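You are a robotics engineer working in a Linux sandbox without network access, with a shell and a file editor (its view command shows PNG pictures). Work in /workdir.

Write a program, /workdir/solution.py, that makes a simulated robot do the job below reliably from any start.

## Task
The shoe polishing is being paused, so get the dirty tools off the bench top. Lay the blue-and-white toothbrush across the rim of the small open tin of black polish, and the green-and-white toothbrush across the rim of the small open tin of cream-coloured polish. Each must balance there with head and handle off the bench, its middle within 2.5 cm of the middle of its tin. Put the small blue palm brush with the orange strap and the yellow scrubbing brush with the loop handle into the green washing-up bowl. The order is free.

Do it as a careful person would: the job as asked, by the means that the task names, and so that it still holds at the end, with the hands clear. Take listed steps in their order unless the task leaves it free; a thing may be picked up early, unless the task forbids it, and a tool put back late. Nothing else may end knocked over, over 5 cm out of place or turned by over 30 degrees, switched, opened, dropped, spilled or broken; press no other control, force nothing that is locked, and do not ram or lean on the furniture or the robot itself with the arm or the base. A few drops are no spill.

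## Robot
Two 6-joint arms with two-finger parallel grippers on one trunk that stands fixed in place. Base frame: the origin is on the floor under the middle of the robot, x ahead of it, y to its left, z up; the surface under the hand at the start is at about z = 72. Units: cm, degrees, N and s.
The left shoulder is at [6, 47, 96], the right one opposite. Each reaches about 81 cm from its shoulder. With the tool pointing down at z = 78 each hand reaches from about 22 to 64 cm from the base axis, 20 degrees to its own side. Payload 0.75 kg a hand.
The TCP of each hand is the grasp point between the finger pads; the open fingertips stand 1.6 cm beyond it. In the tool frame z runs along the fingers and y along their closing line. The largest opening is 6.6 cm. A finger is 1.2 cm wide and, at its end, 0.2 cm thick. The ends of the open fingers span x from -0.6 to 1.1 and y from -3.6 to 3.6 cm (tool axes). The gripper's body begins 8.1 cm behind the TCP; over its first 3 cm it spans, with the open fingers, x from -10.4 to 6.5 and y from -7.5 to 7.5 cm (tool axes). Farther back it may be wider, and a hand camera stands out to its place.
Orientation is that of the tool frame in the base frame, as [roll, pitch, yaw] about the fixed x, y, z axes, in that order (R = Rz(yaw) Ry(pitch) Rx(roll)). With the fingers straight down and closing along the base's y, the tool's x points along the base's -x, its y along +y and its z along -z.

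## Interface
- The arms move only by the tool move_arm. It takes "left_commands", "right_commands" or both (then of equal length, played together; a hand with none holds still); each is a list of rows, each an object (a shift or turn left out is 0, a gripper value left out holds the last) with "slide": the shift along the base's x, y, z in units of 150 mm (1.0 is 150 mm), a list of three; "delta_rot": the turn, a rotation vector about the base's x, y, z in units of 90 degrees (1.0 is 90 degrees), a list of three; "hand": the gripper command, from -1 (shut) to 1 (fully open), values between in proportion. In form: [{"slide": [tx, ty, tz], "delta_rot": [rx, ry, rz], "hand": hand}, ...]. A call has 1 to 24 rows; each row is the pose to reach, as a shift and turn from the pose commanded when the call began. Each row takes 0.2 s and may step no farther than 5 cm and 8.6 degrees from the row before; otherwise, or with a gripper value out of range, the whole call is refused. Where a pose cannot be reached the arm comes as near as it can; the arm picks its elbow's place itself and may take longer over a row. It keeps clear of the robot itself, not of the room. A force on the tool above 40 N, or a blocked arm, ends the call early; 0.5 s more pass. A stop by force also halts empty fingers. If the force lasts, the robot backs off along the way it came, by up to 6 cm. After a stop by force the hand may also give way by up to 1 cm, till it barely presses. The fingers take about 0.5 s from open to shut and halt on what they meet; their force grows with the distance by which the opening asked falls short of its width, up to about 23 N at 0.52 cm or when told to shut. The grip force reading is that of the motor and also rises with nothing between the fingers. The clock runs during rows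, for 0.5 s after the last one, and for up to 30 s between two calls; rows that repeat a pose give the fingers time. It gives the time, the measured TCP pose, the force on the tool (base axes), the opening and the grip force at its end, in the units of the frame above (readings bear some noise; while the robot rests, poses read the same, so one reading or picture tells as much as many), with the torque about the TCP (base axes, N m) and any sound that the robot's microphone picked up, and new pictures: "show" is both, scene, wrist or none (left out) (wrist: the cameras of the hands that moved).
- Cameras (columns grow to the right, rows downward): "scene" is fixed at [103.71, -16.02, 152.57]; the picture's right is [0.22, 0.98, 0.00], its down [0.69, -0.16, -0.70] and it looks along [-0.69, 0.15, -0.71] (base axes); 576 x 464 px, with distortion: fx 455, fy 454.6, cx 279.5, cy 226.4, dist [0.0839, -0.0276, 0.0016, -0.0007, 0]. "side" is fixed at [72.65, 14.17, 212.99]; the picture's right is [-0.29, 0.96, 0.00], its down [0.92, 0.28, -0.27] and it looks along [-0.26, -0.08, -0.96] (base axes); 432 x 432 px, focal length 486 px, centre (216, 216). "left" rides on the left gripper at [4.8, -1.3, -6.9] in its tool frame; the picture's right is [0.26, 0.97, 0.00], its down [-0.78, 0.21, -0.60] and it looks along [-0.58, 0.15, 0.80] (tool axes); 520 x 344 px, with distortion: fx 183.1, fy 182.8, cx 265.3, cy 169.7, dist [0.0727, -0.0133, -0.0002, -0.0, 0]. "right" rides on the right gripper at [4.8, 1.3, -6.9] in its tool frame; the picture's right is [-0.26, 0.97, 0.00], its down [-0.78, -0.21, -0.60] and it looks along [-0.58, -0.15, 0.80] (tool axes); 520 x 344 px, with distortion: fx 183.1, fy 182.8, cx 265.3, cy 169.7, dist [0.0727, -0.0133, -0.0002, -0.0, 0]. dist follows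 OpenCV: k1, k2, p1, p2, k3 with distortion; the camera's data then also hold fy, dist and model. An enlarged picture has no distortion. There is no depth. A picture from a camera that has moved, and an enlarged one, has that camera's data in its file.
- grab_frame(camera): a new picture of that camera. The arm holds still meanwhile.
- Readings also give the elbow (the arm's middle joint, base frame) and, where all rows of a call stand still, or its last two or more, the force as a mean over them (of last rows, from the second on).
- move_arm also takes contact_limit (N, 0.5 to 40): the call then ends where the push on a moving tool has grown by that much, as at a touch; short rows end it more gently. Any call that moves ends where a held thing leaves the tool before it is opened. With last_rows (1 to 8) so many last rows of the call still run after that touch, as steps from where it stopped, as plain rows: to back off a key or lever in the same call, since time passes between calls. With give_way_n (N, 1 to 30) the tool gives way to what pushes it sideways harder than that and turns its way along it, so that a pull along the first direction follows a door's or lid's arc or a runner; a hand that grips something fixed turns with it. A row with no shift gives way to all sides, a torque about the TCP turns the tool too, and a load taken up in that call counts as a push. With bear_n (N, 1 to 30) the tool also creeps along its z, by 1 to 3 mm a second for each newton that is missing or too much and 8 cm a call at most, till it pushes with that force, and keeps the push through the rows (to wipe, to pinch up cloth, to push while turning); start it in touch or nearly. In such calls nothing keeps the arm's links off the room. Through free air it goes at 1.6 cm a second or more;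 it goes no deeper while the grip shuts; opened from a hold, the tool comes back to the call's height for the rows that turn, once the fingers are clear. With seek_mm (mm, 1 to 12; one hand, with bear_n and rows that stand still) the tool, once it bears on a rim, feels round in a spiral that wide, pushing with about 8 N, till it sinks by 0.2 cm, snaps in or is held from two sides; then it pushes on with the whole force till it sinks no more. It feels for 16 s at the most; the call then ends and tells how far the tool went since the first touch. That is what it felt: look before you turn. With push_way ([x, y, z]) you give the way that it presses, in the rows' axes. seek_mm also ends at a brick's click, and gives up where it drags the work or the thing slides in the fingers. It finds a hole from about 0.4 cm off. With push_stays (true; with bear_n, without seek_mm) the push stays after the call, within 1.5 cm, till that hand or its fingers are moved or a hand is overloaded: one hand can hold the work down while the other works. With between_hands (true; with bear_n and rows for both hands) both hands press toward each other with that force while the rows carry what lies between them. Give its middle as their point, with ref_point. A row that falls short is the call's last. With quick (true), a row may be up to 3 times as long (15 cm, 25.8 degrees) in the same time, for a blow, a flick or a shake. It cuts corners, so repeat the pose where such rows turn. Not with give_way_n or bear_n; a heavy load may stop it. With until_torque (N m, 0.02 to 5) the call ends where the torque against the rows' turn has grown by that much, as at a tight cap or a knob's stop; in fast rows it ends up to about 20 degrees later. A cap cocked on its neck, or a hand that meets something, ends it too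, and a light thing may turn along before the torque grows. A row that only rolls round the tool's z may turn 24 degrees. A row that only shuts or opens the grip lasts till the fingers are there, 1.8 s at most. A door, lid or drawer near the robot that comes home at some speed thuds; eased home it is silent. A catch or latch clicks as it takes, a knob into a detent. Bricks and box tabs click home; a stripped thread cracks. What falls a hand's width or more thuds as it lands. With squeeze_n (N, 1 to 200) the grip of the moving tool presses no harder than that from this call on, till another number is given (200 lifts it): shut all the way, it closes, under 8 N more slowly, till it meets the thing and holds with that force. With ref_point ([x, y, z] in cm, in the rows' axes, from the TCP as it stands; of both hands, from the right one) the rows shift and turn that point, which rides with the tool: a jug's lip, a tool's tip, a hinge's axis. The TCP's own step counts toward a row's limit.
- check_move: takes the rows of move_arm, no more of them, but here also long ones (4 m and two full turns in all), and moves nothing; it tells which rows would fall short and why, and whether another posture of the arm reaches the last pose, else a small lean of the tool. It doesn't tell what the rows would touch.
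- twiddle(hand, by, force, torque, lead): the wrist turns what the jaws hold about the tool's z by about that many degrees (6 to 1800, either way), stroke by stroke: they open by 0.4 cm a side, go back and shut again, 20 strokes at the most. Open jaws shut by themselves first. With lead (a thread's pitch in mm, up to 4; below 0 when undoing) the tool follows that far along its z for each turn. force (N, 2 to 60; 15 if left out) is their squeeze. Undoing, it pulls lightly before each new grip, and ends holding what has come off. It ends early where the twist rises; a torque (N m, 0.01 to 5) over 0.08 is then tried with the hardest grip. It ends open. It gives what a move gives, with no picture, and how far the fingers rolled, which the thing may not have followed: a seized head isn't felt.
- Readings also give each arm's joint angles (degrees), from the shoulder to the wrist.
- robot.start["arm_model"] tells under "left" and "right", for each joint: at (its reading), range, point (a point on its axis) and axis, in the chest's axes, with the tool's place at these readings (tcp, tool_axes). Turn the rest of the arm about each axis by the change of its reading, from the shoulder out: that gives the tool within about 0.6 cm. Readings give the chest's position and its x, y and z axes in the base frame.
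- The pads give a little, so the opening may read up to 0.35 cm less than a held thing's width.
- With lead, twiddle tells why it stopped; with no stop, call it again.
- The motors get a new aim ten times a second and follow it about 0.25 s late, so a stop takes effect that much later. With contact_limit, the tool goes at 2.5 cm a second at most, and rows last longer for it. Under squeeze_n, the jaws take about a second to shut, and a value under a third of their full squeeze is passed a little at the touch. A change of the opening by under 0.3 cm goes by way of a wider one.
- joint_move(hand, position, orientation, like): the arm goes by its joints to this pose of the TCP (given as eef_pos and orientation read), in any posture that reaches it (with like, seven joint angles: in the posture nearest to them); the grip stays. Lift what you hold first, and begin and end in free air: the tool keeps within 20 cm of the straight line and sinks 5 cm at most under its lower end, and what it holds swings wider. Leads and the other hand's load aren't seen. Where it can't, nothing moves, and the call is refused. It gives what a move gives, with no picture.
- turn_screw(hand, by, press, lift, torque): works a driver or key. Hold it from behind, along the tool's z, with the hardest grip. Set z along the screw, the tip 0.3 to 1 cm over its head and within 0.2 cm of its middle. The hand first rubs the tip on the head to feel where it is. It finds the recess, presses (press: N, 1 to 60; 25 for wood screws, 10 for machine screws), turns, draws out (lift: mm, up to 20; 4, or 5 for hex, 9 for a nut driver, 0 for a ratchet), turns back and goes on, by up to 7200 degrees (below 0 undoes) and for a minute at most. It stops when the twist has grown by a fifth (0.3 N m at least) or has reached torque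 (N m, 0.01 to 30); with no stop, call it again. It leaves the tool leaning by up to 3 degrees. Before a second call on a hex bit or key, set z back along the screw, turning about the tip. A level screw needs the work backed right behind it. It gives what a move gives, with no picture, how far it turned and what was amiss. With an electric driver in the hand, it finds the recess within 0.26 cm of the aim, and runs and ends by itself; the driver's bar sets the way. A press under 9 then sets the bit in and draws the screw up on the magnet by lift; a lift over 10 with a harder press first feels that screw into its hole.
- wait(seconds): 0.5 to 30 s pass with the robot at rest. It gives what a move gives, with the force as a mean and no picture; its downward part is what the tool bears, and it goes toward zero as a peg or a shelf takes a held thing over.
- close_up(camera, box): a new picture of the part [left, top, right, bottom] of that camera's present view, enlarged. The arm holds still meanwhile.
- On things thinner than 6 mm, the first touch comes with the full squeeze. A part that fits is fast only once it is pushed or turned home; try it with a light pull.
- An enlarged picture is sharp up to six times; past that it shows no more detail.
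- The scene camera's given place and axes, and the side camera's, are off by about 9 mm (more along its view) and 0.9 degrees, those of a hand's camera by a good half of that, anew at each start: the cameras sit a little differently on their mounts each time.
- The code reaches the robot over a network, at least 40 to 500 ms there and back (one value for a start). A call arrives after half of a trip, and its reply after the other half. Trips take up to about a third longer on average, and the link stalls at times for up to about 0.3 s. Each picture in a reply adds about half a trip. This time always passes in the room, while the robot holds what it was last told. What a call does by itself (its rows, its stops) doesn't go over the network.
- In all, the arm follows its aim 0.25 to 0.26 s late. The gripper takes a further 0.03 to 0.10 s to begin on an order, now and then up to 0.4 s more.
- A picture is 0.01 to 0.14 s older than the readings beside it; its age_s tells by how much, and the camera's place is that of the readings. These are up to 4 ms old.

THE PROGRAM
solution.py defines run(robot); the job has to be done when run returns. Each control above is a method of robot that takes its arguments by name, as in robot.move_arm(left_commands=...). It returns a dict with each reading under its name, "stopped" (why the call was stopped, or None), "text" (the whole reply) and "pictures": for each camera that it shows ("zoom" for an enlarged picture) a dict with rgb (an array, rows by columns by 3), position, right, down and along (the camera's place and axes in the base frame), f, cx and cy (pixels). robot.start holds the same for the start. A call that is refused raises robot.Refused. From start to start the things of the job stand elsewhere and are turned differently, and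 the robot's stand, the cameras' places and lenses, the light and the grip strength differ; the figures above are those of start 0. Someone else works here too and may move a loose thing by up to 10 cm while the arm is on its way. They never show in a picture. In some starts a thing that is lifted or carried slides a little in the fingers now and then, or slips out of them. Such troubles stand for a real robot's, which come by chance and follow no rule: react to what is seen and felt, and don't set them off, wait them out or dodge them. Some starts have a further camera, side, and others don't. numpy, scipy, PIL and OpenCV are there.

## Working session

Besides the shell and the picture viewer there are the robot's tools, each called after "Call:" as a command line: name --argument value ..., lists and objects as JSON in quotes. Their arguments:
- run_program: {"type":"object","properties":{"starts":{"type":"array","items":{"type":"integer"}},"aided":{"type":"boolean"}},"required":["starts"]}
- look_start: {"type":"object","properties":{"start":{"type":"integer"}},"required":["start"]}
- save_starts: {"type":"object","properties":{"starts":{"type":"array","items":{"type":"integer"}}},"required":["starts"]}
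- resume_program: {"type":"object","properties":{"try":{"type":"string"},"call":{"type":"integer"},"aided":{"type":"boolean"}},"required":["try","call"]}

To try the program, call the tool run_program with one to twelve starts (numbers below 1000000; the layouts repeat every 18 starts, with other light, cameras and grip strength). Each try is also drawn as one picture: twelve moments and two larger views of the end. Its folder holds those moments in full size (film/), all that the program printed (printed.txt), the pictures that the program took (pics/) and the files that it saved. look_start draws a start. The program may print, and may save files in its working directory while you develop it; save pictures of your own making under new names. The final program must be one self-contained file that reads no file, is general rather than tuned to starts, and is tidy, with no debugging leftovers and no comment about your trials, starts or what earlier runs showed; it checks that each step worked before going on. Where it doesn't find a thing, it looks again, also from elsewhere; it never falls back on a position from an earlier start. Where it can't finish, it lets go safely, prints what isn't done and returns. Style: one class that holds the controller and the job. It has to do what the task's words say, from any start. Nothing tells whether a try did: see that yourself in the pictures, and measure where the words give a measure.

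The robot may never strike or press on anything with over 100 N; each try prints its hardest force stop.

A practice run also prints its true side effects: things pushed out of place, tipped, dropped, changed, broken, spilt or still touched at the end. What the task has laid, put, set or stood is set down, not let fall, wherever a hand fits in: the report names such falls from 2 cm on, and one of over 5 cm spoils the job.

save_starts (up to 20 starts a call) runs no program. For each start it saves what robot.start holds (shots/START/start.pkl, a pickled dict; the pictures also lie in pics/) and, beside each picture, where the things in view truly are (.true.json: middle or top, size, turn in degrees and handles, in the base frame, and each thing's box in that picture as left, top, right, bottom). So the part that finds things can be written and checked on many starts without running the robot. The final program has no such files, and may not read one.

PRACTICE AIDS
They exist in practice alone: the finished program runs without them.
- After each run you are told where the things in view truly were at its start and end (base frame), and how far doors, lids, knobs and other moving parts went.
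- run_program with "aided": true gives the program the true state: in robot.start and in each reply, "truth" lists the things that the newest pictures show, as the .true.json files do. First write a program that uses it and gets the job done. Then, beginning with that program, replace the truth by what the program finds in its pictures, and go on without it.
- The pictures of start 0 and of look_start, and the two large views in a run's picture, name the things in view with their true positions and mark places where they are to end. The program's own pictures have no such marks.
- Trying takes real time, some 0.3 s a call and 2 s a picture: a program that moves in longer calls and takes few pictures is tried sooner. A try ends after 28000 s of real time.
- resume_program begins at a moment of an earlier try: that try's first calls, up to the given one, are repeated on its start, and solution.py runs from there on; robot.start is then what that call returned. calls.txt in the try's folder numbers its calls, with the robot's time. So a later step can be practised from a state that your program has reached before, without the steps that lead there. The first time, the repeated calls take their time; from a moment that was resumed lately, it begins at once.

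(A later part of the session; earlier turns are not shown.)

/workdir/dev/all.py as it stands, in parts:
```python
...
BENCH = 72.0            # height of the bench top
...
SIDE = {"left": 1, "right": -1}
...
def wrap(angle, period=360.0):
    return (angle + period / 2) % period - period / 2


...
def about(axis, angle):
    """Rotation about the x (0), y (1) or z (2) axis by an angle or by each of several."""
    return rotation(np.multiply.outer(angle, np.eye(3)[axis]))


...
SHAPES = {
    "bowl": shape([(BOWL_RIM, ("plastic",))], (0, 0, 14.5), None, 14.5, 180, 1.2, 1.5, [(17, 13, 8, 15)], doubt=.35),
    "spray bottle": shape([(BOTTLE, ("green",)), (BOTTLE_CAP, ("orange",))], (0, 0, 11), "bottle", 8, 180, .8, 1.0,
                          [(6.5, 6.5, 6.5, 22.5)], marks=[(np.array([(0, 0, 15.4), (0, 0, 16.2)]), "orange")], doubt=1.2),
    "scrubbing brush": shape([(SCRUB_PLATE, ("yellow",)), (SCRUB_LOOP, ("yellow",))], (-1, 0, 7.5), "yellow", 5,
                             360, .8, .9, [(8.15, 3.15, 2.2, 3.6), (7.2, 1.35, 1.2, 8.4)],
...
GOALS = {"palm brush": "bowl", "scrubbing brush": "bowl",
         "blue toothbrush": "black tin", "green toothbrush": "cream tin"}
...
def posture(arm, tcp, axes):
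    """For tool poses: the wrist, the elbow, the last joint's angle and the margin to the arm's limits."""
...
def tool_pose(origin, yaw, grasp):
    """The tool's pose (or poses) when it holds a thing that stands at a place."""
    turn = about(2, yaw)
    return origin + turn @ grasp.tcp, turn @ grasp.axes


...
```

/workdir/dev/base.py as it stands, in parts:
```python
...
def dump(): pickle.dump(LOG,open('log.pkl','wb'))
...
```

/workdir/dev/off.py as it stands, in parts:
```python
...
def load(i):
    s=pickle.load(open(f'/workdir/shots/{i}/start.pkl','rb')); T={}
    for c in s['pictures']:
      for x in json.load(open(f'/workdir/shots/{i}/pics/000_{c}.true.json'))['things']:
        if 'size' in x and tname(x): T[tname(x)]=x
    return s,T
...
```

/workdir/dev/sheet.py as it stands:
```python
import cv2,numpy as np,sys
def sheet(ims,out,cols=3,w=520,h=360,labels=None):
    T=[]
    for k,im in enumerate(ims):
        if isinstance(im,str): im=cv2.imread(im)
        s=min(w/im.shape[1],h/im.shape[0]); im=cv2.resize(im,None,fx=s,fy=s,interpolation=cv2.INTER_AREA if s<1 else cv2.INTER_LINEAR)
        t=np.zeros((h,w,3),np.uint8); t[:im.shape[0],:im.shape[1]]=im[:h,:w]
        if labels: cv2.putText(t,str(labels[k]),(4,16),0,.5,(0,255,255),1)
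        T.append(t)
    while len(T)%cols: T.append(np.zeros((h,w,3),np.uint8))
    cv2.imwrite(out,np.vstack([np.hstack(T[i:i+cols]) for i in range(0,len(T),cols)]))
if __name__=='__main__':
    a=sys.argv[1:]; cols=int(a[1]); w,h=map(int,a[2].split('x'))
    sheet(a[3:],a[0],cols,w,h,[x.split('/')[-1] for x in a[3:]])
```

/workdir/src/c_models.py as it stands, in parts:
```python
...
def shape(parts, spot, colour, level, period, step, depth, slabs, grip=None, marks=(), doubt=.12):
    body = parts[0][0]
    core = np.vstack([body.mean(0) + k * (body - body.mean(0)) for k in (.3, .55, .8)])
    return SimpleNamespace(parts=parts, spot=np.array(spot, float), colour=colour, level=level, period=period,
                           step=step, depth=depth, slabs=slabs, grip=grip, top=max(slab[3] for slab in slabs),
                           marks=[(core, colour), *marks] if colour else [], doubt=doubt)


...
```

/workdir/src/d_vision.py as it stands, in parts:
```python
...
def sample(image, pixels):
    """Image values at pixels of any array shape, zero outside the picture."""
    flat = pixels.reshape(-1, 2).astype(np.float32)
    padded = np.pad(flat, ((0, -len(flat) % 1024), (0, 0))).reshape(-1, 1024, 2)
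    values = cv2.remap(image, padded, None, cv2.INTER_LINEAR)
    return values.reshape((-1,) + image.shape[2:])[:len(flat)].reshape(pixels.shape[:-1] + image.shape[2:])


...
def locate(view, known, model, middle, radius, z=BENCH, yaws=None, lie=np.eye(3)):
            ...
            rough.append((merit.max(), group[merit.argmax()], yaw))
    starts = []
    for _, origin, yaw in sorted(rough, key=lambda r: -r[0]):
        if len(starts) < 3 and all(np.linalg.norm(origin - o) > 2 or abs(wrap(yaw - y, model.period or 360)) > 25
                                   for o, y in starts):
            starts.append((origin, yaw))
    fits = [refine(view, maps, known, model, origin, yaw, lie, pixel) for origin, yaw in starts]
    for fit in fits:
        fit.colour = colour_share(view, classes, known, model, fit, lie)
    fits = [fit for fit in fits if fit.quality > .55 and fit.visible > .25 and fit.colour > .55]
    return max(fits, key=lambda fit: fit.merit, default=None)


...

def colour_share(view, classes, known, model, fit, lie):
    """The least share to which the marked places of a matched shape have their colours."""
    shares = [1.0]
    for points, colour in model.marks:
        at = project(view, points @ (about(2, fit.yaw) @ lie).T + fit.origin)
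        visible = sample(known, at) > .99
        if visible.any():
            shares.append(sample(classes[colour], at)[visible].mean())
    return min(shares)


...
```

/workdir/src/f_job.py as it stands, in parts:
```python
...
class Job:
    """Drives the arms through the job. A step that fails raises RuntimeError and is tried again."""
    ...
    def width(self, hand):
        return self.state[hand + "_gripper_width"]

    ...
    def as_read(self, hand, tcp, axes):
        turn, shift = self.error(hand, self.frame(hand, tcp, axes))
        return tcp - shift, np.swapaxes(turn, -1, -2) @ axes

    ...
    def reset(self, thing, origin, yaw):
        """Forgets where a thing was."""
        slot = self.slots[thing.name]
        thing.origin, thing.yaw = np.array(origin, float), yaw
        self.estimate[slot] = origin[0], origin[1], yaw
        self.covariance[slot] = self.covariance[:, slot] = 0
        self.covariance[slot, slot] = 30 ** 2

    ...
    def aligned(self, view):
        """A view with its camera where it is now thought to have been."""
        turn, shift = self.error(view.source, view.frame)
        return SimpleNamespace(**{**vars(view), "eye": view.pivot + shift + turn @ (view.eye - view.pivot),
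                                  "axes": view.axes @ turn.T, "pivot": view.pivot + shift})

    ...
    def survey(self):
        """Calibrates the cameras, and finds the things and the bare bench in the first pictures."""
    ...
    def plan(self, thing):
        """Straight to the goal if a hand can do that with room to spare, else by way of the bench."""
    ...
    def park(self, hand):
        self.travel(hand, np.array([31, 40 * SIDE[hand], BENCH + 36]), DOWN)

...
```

View /workdir/dev/c.png

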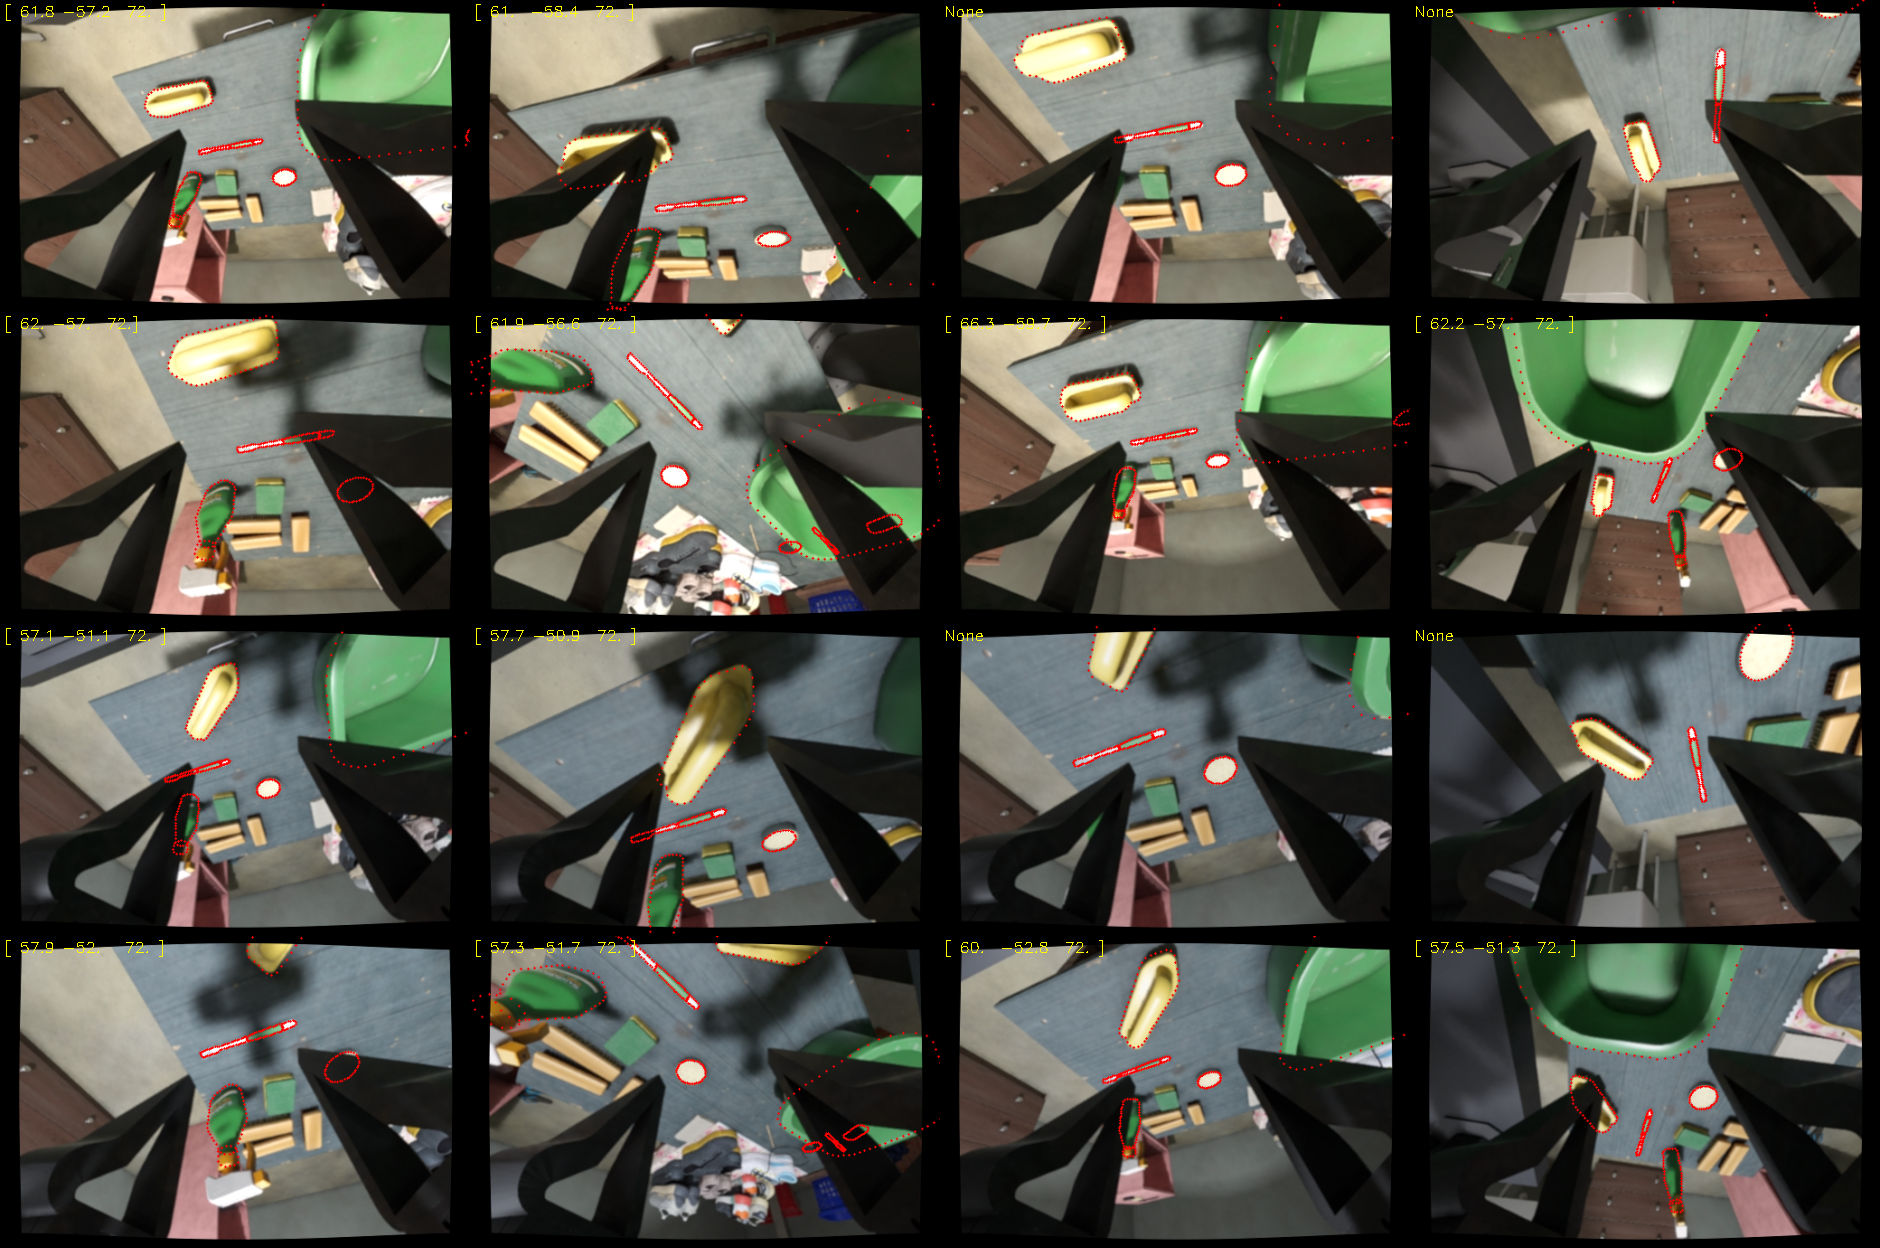

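```bash
cd /workdir; python3 - <<'E'
p='src/d_vision.py'; s=open(p).read()
s=s.replace("fit.colour = colour_share(view, classes, known, model, fit, lie)","fit.colour = colour_share(view, classes, known, model, fit, lie, unseen=radius < 20)")
s=s.replace('''def colour_share(view, classes, known, model, fit, lie):
    """The least share to which the marked places of a matched shape have their colours."""''','''def colour_share(view, classes, known, model, fit, lie, unseen):
    """The least share to which the marked places of a matched shape have their colours."""''')
s=s.replace('''        if visible.any():
            shares.append(sample(classes[colour], at)[visible].mean())
''','''        shares.append(sample(classes[colour], at)[visible].mean() if visible.any() else unseen)
''')
open(p,'w').write(s)
p='src/f_job.py'; s=open(p).read()
s=s.replace("np.array([31, 40 * SIDE[hand], BENCH + 36])","np.array([33, 45 * SIDE[hand], BENCH + 34])")
open(p,'w').write(s)
E
cd dev; cat > t16.py <<'E'
from off import *
import os
def job(i):
    s,T=load(i); j=Job(SimpleNamespace(start=s)); f=f'/workdir/dev/job{i}.pkl'
    if os.path.exists(f): j.__dict__=pickle.load(open(f,'rb'))
    else: j.survey(); pickle.dump(j.__dict__,open(f,'wb'))
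    for n,t in j.things.items(): t.shape=SHAPES[n]
    b=j.things['spray bottle']
    if b.origin is None:
        # bottle keeps its place relative to the rest of the clutter
        for c in s['pictures']:
            for x in json.load(open(f'/workdir/shots/{i}/pics/000_{c}.true.json'))['things']:
                if 'spray' in x['name']: j.reset(b,[*x['centre'][:2],72],0)
        if b.origin is None: j.reset(b,[57,-51,72],0)
    return j
def desc(j,t,p):
    a=p.grasp.axes; tcp,ax=tool_pose(p.origin,p.yaw,p.grasp); q=posture(j.arms[p.hand],*j.as_read(p.hand,tcp,ax))
    loc=(p.origin-p.goal.origin)@about(2,p.goal.yaw) if p.goal is j.bowl else p.origin
    return '%-8s %s->%s cost %5.1f take %4.1f z%s roll %4.0f->%4.0f m%.1f at %s yaw %.0f'%(t.name[:8],p.hand[0],p.goal.name[:5] if p.goal else 'RELAY',p.cost,p.grasp.cost,a[:2,2].round(2),p.grasp.roll,q.roll,q.margin,loc[:2].round(1),wrap(p.yaw-(p.goal.yaw if p.goal is j.bowl else 0)))
if __name__=='__main__':
  for i in map(int,sys.argv[1:]):
    j=job(i); out=[]
    for n in GOALS:
        t=j.things[n]
        for k in range(2):
            t0=time.time()
            try: p=j.plan(t)
            except RuntimeError as e: out.append('%d %s'%(i,e)); break
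            out.append('%2d %s %.1fs'%(i,desc(j,t,p),time.time()-t0)); j.reset(t,p.origin,p.yaw)
            if p.goal: t.done=True; break
    print('\n'.join(out),flush=True)
E
export OMP_NUM_THREADS=1; python3 t16.py 0 1 2 3 4 5 6 7 8 > o1.txt 2>&1 & python3 t16.py 9 10 11 12 13 14 15 16 17 > o2.txt 2>&1; wait; cat o1.txt o2.txt
```

```text
 0 palm bru l->bowl cost   4.9 take  2.4 z[ 0.53 -0.  ] roll   -7->-138 m2.7 at [ 4.5 -3. ] yaw -30 1.9s
 0 scrubbin r->bowl cost   0.8 take  0.0 z[0. 0.] roll  -73-> -15 m6.8 at [-4.5  0. ] yaw 45 0.2s
 0 blue too l->black cost   0.0 take  0.0 z[0. 0.] roll  -61-> -58 m11.2 at [48.8 37.5] yaw -70 0.0s
 0 green to r->cream cost   0.2 take  0.0 z[0. 0.] roll   78->  31 m5.5 at [ 54.7 -29.7] yaw -130 0.0s
 1 palm bru l->bowl cost   1.1 take  0.1 z[0.14 0.  ] roll   82->  94 m4.5 at [4.5 1. ] yaw -60 1.4s
 1 scrubbin r->bowl cost   1.5 take  0.1 z[0.14 0.  ] roll -111->  -8 m6.9 at [-4.5  0. ] yaw -45 0.1s
 1 blue too l->black cost   0.6 take  0.6 z[0. 0.] roll  -79-> -73 m9.8 at [50.7 38.9] yaw -90 0.0s
 1 green to r->cream cost   0.5 take  0.4 z[-0.28  0.  ] roll  -78->-114 m8.3 at [ 50.5 -23. ] yaw -100 0.0s
 2 palm bru l->bowl cost   2.5 take  0.1 z[0.14 0.  ] roll   59->  -8 m3.6 at [ 4.5 -1. ] yaw -150 1.4s
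 2 scrubbin r->bowl cost   1.1 take  0.1 z[-0.14  0.  ] roll  106-> 109 m10.6 at [-4.5 -0. ] yaw -120 0.1s
 2 blue too l->black cost   0.0 take  0.0 z[0. 0.] roll  113-> 114 m2.8 at [58.2 20.9] yaw -90 0.0s
 2 green to r->cream cost   1.0 take  0.4 z[0.28 0.  ] roll -120-> -48 m2.4 at [ 65.9 -26.3] yaw -20 0.0s
 3 palm bru l->RELAY cost   1.2 take  0.0 z[0. 0.] roll  -73-> -65 m10.5 at [31. 12.] yaw 60 5.0s
 3 palm bru r->bowl cost   1.2 take  1.0 z[0.41 0.  ] roll  -11->  -9 m5.9 at [6. 2.] yaw 30 1.5s
 3 scrubbin r->bowl cost   0.1 take  0.0 z[0. 0.] roll   95->  95 m10.0 at [-4.5  0. ] yaw 135 0.1s
 3 blue too l->black cost   0.0 take  0.0 z[0. 0.] roll  -61-> -59 m7.8 at [53.1 27.8] yaw -80 0.0s
 3 green to r->cream cost   7.0 take  5.5 z[-0.41  0.16] roll  124->  60 m2.0 at [ 68.5 -30.4] yaw -120 0.0s
 4 palm bru l->bowl cost   3.6 take  0.1 z[-0.14  0.  ] roll  -18-> -10 m3.4 at [1.5 1. ] yaw 120 1.8s
 4 scrubbin r->bowl cost   2.9 take  0.4 z[0.28 0.  ] roll  115->  73 m6.3 at [-6. -0.] yaw 120 0.2s
 4 blue too l->black cost   0.0 take  0.0 z[0. 0.] roll   92->  90 m10.4 at [50.1 36.2] yaw -100 0.0s
 4 green to r->cream cost   0.0 take  0.0 z[0. 0.] roll -121->-133 m5.7 at [ 53.2 -23. ] yaw -100 0.0s
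 5 palm bru l->bowl cost   3.1 take  0.0 z[0. 0.] roll  151->  78 m3.5 at [4.5 2. ] yaw -60 1.7s
 5 scrubbin r->bowl cost   0.5 take  0.1 z[0.14 0.  ] roll   41->  -9 m8.6 at [-4.5 -0. ] yaw -45 0.2s
 5 blue too l->black cost   0.0 take  0.0 z[0. 0.] roll  106-> 107 m7.7 at [53.5 31.6] yaw -90 0.0s
 5 green to r->cream cost   0.0 take  0.0 z[0. 0.] roll -114->-111 m3.5 at [ 57.8 -25.5] yaw -90 0.0s
 6 palm bru l->bowl cost   1.1 take  0.1 z[ 0.14 -0.  ] roll  -21->  -6 m3.9 at [6. 1.] yaw 30 1.7s
 6 scrubbin r->bowl cost   1.1 take  0.1 z[-0.14  0.  ] roll  -14-> -25 m7.7 at [-4.5  0. ] yaw 120 0.2s
 6 blue too l->black cost   0.0 take  0.0 z[0. 0.] roll  106-> 107 m8.7 at [49.5 25. ] yaw -100 0.0s
 6 green to r->cream cost   1.2 take  0.4 z[ 0.28 -0.  ] roll   50-> 138 m2.3 at [ 65.9 -23.1] yaw -10 0.0s
 7 palm bru l->bowl cost   1.7 take  0.4 z[ 0.28 -0.  ] roll   -3->-104 m4.2 at [7.5 0. ] yaw 0 1.7s
 7 scrubbin r->bowl cost   0.5 take  0.1 z[0.14 0.  ] roll  -48->   0 m6.4 at [-4.5 -0. ] yaw 45 0.2s
 7 blue too l->black cost   0.0 take  0.0 z[0. 0.] roll  -74-> -75 m10.7 at [48.6 33.1] yaw -90 0.0s
 7 green to r->cream cost   0.6 take  0.4 z[-0.28  0.  ] roll   88->  43 m2.7 at [ 60.2 -21.8] yaw -120 0.1s
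 8 palm bru l->bowl cost   1.9 take  0.4 z[ 0.28 -0.  ] roll   -2->-116 m4.8 at [ 7.5 -0. ] yaw 0 1.5s
 8 scrubbin r->bowl cost   4.2 take  0.4 z[0.28 0.  ] roll -137-> -23 m5.8 at [-4.5 -0. ] yaw 45 0.3s
 8 blue too l->black cost   0.0 take  0.0 z[0. 0.] roll   93->  93 m8.5 at [53.2 35.9] yaw -100 0.0s
 8 green to r->cream cost   0.0 take  0.0 z[0. 0.] roll -107->-114 m6.7 at [ 50.2 -21.4] yaw -80 0.0s
 9 palm bru l->bowl cost   1.4 take  0.4 z[ 0.28 -0.  ] roll  -91->-144 m3.8 at [ 6. -2.] yaw -30 1.7s
 9 scrubbin r->bowl cost   1.5 take  0.4 z[-0.28  0.  ] roll  -81->  -1 m6.3 at [-4.5 -0. ] yaw -135 0.2s
 9 blue too l->black cost   0.0 take  0.0 z[0. 0.] roll   97->  93 m7.8 at [53.  32.2] yaw -100 0.0s
 9 green to r->cream cost   1.1 take  0.4 z[ 0.28 -0.  ] roll   47-> 141 m2.5 at [ 64.  -22.6] yaw -10 0.1s
10 palm bru l->bowl cost   3.4 take  2.2 z[-0.14 -0.17] roll   61->  -2 m4.2 at [3. 2.] yaw 120 1.4s
10 scrubbin r->bowl cost   1.4 take  0.4 z[-0.28  0.  ] roll   88->  68 m6.8 at [-4.5  0. ] yaw -60 0.1s
10 blue too l->black cost   0.0 take  0.0 z[0. 0.] roll  105-> 110 m5.7 at [52.8 20.4] yaw -100 0.0s
10 green to r->cream cost   1.8 take  1.3 z[ 0.41 -0.  ] roll   53-> 125 m4.9 at [ 62.8 -22.8] yaw -10 0.0s
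11 palm bru l->bowl cost  11.8 take  4.2 z[-0.41  0.16] roll -123-> -29 m2.5 at [3. 1.] yaw 15 1.2s
11 scrubbin r->bowl cost   4.0 take  0.4 z[0.28 0.  ] roll -126-> -65 m7.5 at [-6. -0.] yaw -105 0.1s
11 blue too l->black cost   0.0 take  0.0 z[0. 0.] roll  113-> 115 m5.4 at [58.1 33.6] yaw -80 0.0s
11 green to r->cream cost   0.5 take  0.0 z[0. 0.] roll   77->  34 m4.1 at [ 58.1 -35.6] yaw -130 0.0s
12 palm bru l->bowl cost   0.9 take  0.1 z[0.14 0.  ] roll  108->  96 m8.1 at [4.5 1. ] yaw -60 1.4s
12 scrubbin r->bowl cost   1.0 take  0.1 z[-0.14  0.  ] roll  -35->  -6 m6.0 at [-4.5  0. ] yaw 135 0.2s
12 blue too l->black cost   0.0 take  0.0 z[0. 0.] roll   99->  98 m9.8 at [49.  31.1] yaw -100 0.0s
12 green to r->cream cost   1.4 take  0.5 z[-0.28  0.  ] roll   84->  48 m2.0 at [ 58.2 -15. ] yaw -110 0.0s
13 palm bru l->bowl cost   1.5 take  1.0 z[-0.41  0.  ] roll -134-> -62 m3.3 at [-3.  2.] yaw -75 1.6s
13 scrubbin r->bowl cost   6.4 take  2.0 z[-0.41  0.  ] roll -120->  23 m5.8 at [4.5 0. ] yaw 90 0.2s
13 blue too l->black cost   0.0 take  0.0 z[0. 0.] roll   92->  88 m6.6 at [57.2 36.2] yaw -100 0.0s
13 green to r->cream cost   0.6 take  0.4 z[-0.28  0.  ] roll   90->  41 m3.2 at [ 60.7 -22.4] yaw -120 0.0s
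14 palm bru l->bowl cost   3.4 take  1.0 z[-0.41  0.  ] roll -115-> -11 m3.4 at [ 4.5 -2. ] yaw 120 2.0s
14 scrubbin r->bowl cost   1.2 take  0.1 z[-0.14  0.  ] roll  116->  66 m6.7 at [-4.5  0. ] yaw -60 0.2s
14 blue too l->black cost   0.0 take  0.0 z[0. 0.] roll  -76-> -75 m8.1 at [54.8 40.3] yaw -80 0.0s
14 green to r->cream cost   1.7 take  1.0 z[0.41 0.  ] roll -130-> -41 m2.5 at [ 66.5 -20.1] yaw 0 0.0s
15 palm bru l->bowl cost   1.4 take  0.1 z[0.14 0.  ] roll   63-> 101 m7.4 at [4.5 1. ] yaw -60 1.8s
15 scrubbin r->bowl cost   1.2 take  0.1 z[-0.14  0.  ] roll  -96->  -9 m7.2 at [-4.5 -0. ] yaw 135 0.2s
15 blue too l->black cost   0.0 take  0.0 z[0. 0.] roll   96->  96 m7.7 at [54.1 33. ] yaw -100 0.0s
15 green to r->cream cost   2.9 take  2.6 z[ 0.53 -0.  ] roll   44-> 103 m7.7 at [ 59.3 -26.2] yaw -10 0.0s
16 palm bru l->bowl cost   5.9 take  4.9 z[-0.41 -0.16] roll   13-> -13 m3.0 at [7.5 4. ] yaw -150 1.5s
16 scrubbin r->bowl cost   2.2 take  2.2 z[-0.14 -0.17] roll   -4-> -11 m8.8 at [-3.  0.] yaw 135 0.2s
16 blue too l->black cost   0.0 take  0.0 z[0. 0.] roll  101->  97 m7.8 at [52.6 29.6] yaw -100 0.0s
16 green to r->cream cost   0.2 take  0.0 z[0. 0.] roll   83->  25 m7.0 at [ 52.9 -29.7] yaw -130 0.0s
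17 palm bru l->bowl cost   0.9 take  0.0 z[0. 0.] roll  138->  94 m4.9 at [-3.  1.] yaw -135 1.3s
17 scrubbin r->bowl cost   6.4 take  1.1 z[0.28 0.  ] roll   41->  23 m5.2 at [6. 0.] yaw -90 0.2s
17 blue too l->black cost   0.0 take  0.0 z[0. 0.] roll  -74-> -65 m9.5 at [53.4 45.2] yaw -70 0.0s
17 green to r->cream cost   1.2 take  0.4 z[ 0.28 -0.  ] roll   52-> 142 m2.4 at [ 61.9 -16.9] yaw 0 0.0s
```

```bash
cd /workdir; cat > dev/z_debug.py <<'E'

# ---- development logging
import pickle, traceback, functools, time
np.set_printoptions(suppress=True, precision=2, linewidth=220)
LOG=[]; TRUE={}; NOTES=[]
_N={'washing up bowl':'bowl','blue palm brush':'palm brush','scrubbing brush':'scrubbing brush','tin of black polish':'black tin','tin of clear polish':'cream tin','shoe cleaner spray':'spray bottle'}
def _truth(r):
    for x in r.get('truth') or []:
        n=_N.get(x['name']) or (('blue toothbrush' if x['centre'][1]>0 else 'green toothbrush') if x['name']=='toothbrush' else None)
        if n and 'centre' in x: TRUE[n]=x
class Proxy:
    def __init__(s,r): s.r=r; s.start=r.start; s.Refused=r.Refused; LOG.append(('start',{},r.start)); _truth(r.start)
    def __getattr__(s,n):
        def call(**kw):
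            r=getattr(s.r,n)(**kw); LOG.append((n,kw,r)); _truth(r)
            if n=='move_arm' and (VERBOSE or r['stopped']):
                h='left' if 'left_commands' in kw else 'right'; rows=kw[h+'_commands']
                print('      #%d t%.1f %s n%d d%s ->%s F%s w%.2f %s'%(len(LOG)-1,r['t'],h[0],len(rows),np.array(rows[-1].get('slide',[0,0,0]))*15,r[h+'_eef_pos'],r[h+'_ft_force'],r[h+'_gripper_width'],r['stopped'] or ''))
            return r
        return call
VERBOSE=True
def _wrap(name,after):
    f=getattr(Job,name)
    @functools.wraps(f)
    def g(self,*a,**k):
        try: r=f(self,*a,**k)
        except (RuntimeError,LookupError) as e:
            if not getattr(e,'told',0): e.told=1; print('!! #%d'%(len(LOG)-1),name,type(e).__name__,getattr(e.args[0],'name',e))
            raise
        if after: after(self,r,*a,**k)
        return r
    setattr(Job,name,g)
def _err(t):
    x=TRUE.get(t.name)
    return '' if not x else 'err %s %.0f tilt %s z %s'%(t.origin[:2]-x['centre'][:2],wrap(t.yaw-x['yaw'],t.shape.period or 1),x.get('tilt'),x['foot_top_z'])
def _note(self,t,view,ok): NOTES.append((len(LOG)-1,view.source,view.eye,view.axes,t.name,None if t.origin is None else t.origin.copy(),t.yaw,t.lie,ok))
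def _reg(self,r,t,fit,view,may_have_moved):
    if may_have_moved or not r: print('  #%d seen'%(len(LOG)-1),view.source,t.name,fit.origin,'%.0f q%.2f v%.2f c%.2f'%(fit.yaw,fit.quality,fit.visible,fit.colour),'' if r else 'GATED',_err(t),self.estimate[self.slots[view.source]])
    NOTES.append((len(LOG)-1,view.source,view.eye,view.axes,t.name,fit.origin.copy(),fit.yaw,getattr(fit,'lie',np.eye(3)),may_have_moved))
_wrap('register',_reg)
_wrap('see',lambda s,r,t,v,*a,**k: r or t.name=='spray bottle' or print('  #%d NOT SEEN'%(len(LOG)-1),v.source,t.name,a))
def _load(s,r,v):
    print('  #%d load'%(len(LOG)-1),r,'tcp in thing',s.grasp.tcp,'z',s.grasp.axes[:,2],'y',s.grasp.axes[:,1],_err(s.load)); _note(s,s.load,s.aligned(v),r)
_wrap('check_load',_load)
def _plan(s,p,t): print('PLAN',t.name,p.hand,p.goal and p.goal.name,'cost %.1f take %.1f'%(p.cost,p.grasp.cost),p.grasp.tcp,p.grasp.axes[:,2],p.origin,'%.0f'%p.yaw)
_wrap('plan',_plan)
_wrap('spot_for_load',lambda s,p,g: print('  spot cost %.1f'%p.cost,p.origin,'%.0f'%p.yaw))
_wrap('lower',lambda s,r,*a,**k: print('  #%d touch'%(len(LOG)-1),r))
_wrap('pick',lambda s,r,*a: print('  picked, width',s.width(s.hand)))
_wrap('put_away',lambda s,r,t: print('== #%d'%(len(LOG)-1),t.name,'done' if t.done else 'NOT DONE','t',s.state['t'],'cpu %.0f'%time.process_time()))
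for _n in ('place','find','recover','set_down'): _wrap(_n,None)
def run(robot):
    try: Job(Proxy(robot)).run()
    except Exception: traceback.print_exc(file=__import__('sys').stdout)
    pickle.dump((LOG,NOTES),open('log.pkl','wb'))
E
cat > dev/build.py <<'E'
import sys
s=''.join(open(f'/workdir/src/{n}.py').read() for n in ('a_head','b_geom','c_models','d_vision','e_plan','f_job'))
if 'debug' in sys.argv: s+=open('/workdir/dev/z_debug.py').read()
open('/workdir/solution.py','w').write(s); compile(s,'s','exec'); print(s.count('\n'),'lines')
E
python3 dev/build.py debug
```

```text
1241 lines
```

Call:
run_program --starts '[0]' --aided true

```text
start 0: the program ran to its end; ended at 346 s after 216 calls; force stops 2, the hardest at 40 N; side effects: none; picture: runs/005_start0/film.png
truly, at the start (base frame, cm): toothbrush middle [41.6, 25.9, 72.8], turned -90.0 degrees; tin of black polish middle [48.0, 38.3, 73.0], turned 102.0 degrees; toothbrush middle [42.9, -40.1, 72.8], turned -90.0 degrees; tin of clear polish middle [54.3, -29.2, 73.0], turned -44.0 degrees; blue palm brush middle [34.0, 40.1, 73.4], turned -28.0 degrees; washing up bowl middle [38.8, -3.0, 79.5], turned 175.0 degrees; scrubbing brush middle [32.7, -33.6, 76.2], turned -47.0 degrees
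truly, at the end (base frame, cm): toothbrush middle [49.2, 37.7, 74.8], turned -3.0 degrees; tin of black polish middle [48.0, 38.3, 73.0], turned 102.0 degrees; toothbrush middle [53.9, -29.7, 74.8], turned -121.0 degrees; tin of clear polish middle [54.3, -29.2, 73.0], turned -44.0 degrees; blue palm brush middle [45.1, -6.0, 73.8], turned 145.0 degrees; washing up bowl middle [38.7, -2.9, 79.5], turned 175.0 degrees; scrubbing brush middle [33.9, -2.6, 76.6], turned 40.0 degrees; shoe cleaner spray trigger middle [56.0, -48.1, 90.0], turned to -0.0 degrees (shut 0.0, open 20.0); shoe cleaner spray middle [57.0, -51.0, 83.2], turned -70.0 degrees; sponge middle [60.0, -40.0, 73.6]
truly, parts that move: shoe cleaner spray trigger turns from 0 (shut) to 20 (open) degrees: -0 at the start, -0 to -0 on the way, -0 at the end
1, -38.13, 73.61] F[-11.7, -3.1, 17.0] w3.91 
      #196 t315.9 r n3 d[-0.   -0.    0.37] ->[43.09, -38.13, 73.61] F[-9.9, -2.1, 10.4] w3.91 
  #196 touch -0.022046229403187567
      #197 t317.2 r n2 d[0 0 0] ->[43.09, -38.11, 73.62] F[-11.5, -1.8, 8.2] w1.28 
  #198 load True tcp in thing [-1.68 -0.21  1.59] z [-0.  0. -1.] y [-0.01 -1.   -0.  ] err [0.39 0.3 ] 1 tilt 10 z [71.9, 73.9]
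      #199 t319.4 r n5 d[-0. -0.  4.] ->[42.55, -38.22, 76.05] F[-1.0, 1.3, -10.3] w1.28 
      #200 t320.7 r n3 d[0.54 0.11 1.57] ->[43.28, -38.12, 77.56] F[1.5, -0.4, -9.0] w1.28 
  picked, width 1.28
  spot cost 0.1 [ 54.38 -29.53  74.  ] 240
      #201 t323.1 r n8 d[11.62 10.15  3.06] ->[55.66, -28.15, 81.85] F[-21.2, -9.4, 0.5] w1.28 
  #202 load True tcp in thing [-1.87 -0.18  1.59] z [-0.  0. -1.] y [-0. -1. -0.] err [ 0.53 -0.18] 0 tilt 12 z [80.2, 82.2]
  #202 seen right cream tin [ 54.68 -29.56  72.  ] 0 q0.93 v0.63 c0.97  err [0.36 0.08] -0 tilt 0 z [72.0, 74.0] [ 0.22 -1.65 -0.92  0.18  0.14 -0.02]
  spot cost 0.0 [ 54.36 -29.64  74.  ] 240
      #203 t324.9 r n3 d[-0.63  0.02  0.  ] ->[55.15, -28.04, 81.86] F[-15.2, -5.0, 2.3] w1.28 
      #204 t326.6 r n5 d[-0.12 -0.09 -3.5 ] ->[55.12, -27.92, 78.75] F[4.2, 1.5, 5.4] w1.28 
      #205 t328.1 r n4 d[-0.09 -0.2  -2.04] ->[54.75, -27.96, 76.64] F[2.4, 2.0, 4.9] w1.28 
      #206 t329.5 r n3 d[ 0.28 -0.16 -0.35] ->[54.74, -28.15, 75.92] F[-20.2, -8.0, 3.4] w1.28 
      #207 t330.8 r n3 d[ 0.29  0.03 -0.35] ->[55.1, -28.14, 75.78] F[-7.9, -2.4, 5.2] w1.28 
      #208 t332.1 r n3 d[-0.07  0.02 -0.35] ->[55.24, -28.14, 75.54] F[4.2, 2.0, 5.6] w1.28 
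      #209 t333.4 r n3 d[-0.21  0.02 -0.35] ->[55.23, -28.15, 75.51] F[-8.7, -3.7, 9.1] w1.28 
      #210 t334.7 r n3 d[-0.2   0.03 -0.35] ->[55.23, -28.15, 75.5] F[-8.4, -3.6, 10.5] w1.28 
      #211 t336.0 r n3 d[ 0.   -0.    0.46] ->[55.17, -28.15, 75.49] F[-3.7, -2.5, 6.5] w1.28 
  #211 touch -0.10519301312237417
      #212 t337.9 r n2 d[0 0 0] ->[55.17, -28.12, 75.49] F[-0.4, 0.4, -0.9] w3.50 
      #213 t339.7 r n5 d[ 0. -0.  5.] ->[54.03, -28.52, 77.82] F[7.5, 2.5, -7.3] w3.50 
      #214 t341.0 r n3 d[1.14 0.4  2.67] ->[55.28, -27.94, 80.48] F[9.3, 3.6, -7.1] w3.50 
  #215 seen right green toothbrush [ 54.44 -29.56  74.  ] 240 q0.83 v0.75 c1.00  err [0.54 0.14] 1 tilt 16 z [73.8, 75.8] [ 0.21 -1.61 -0.9   0.16  0.13 -0.02]
== #215 green toothbrush done t 341.0 cpu 31
      #216 t345.8 r n16 d[-22.51 -17.2   25.51] ->[33.7, -44.71, 107.71] F[2.9, 0.8, -6.9] w3.50
```

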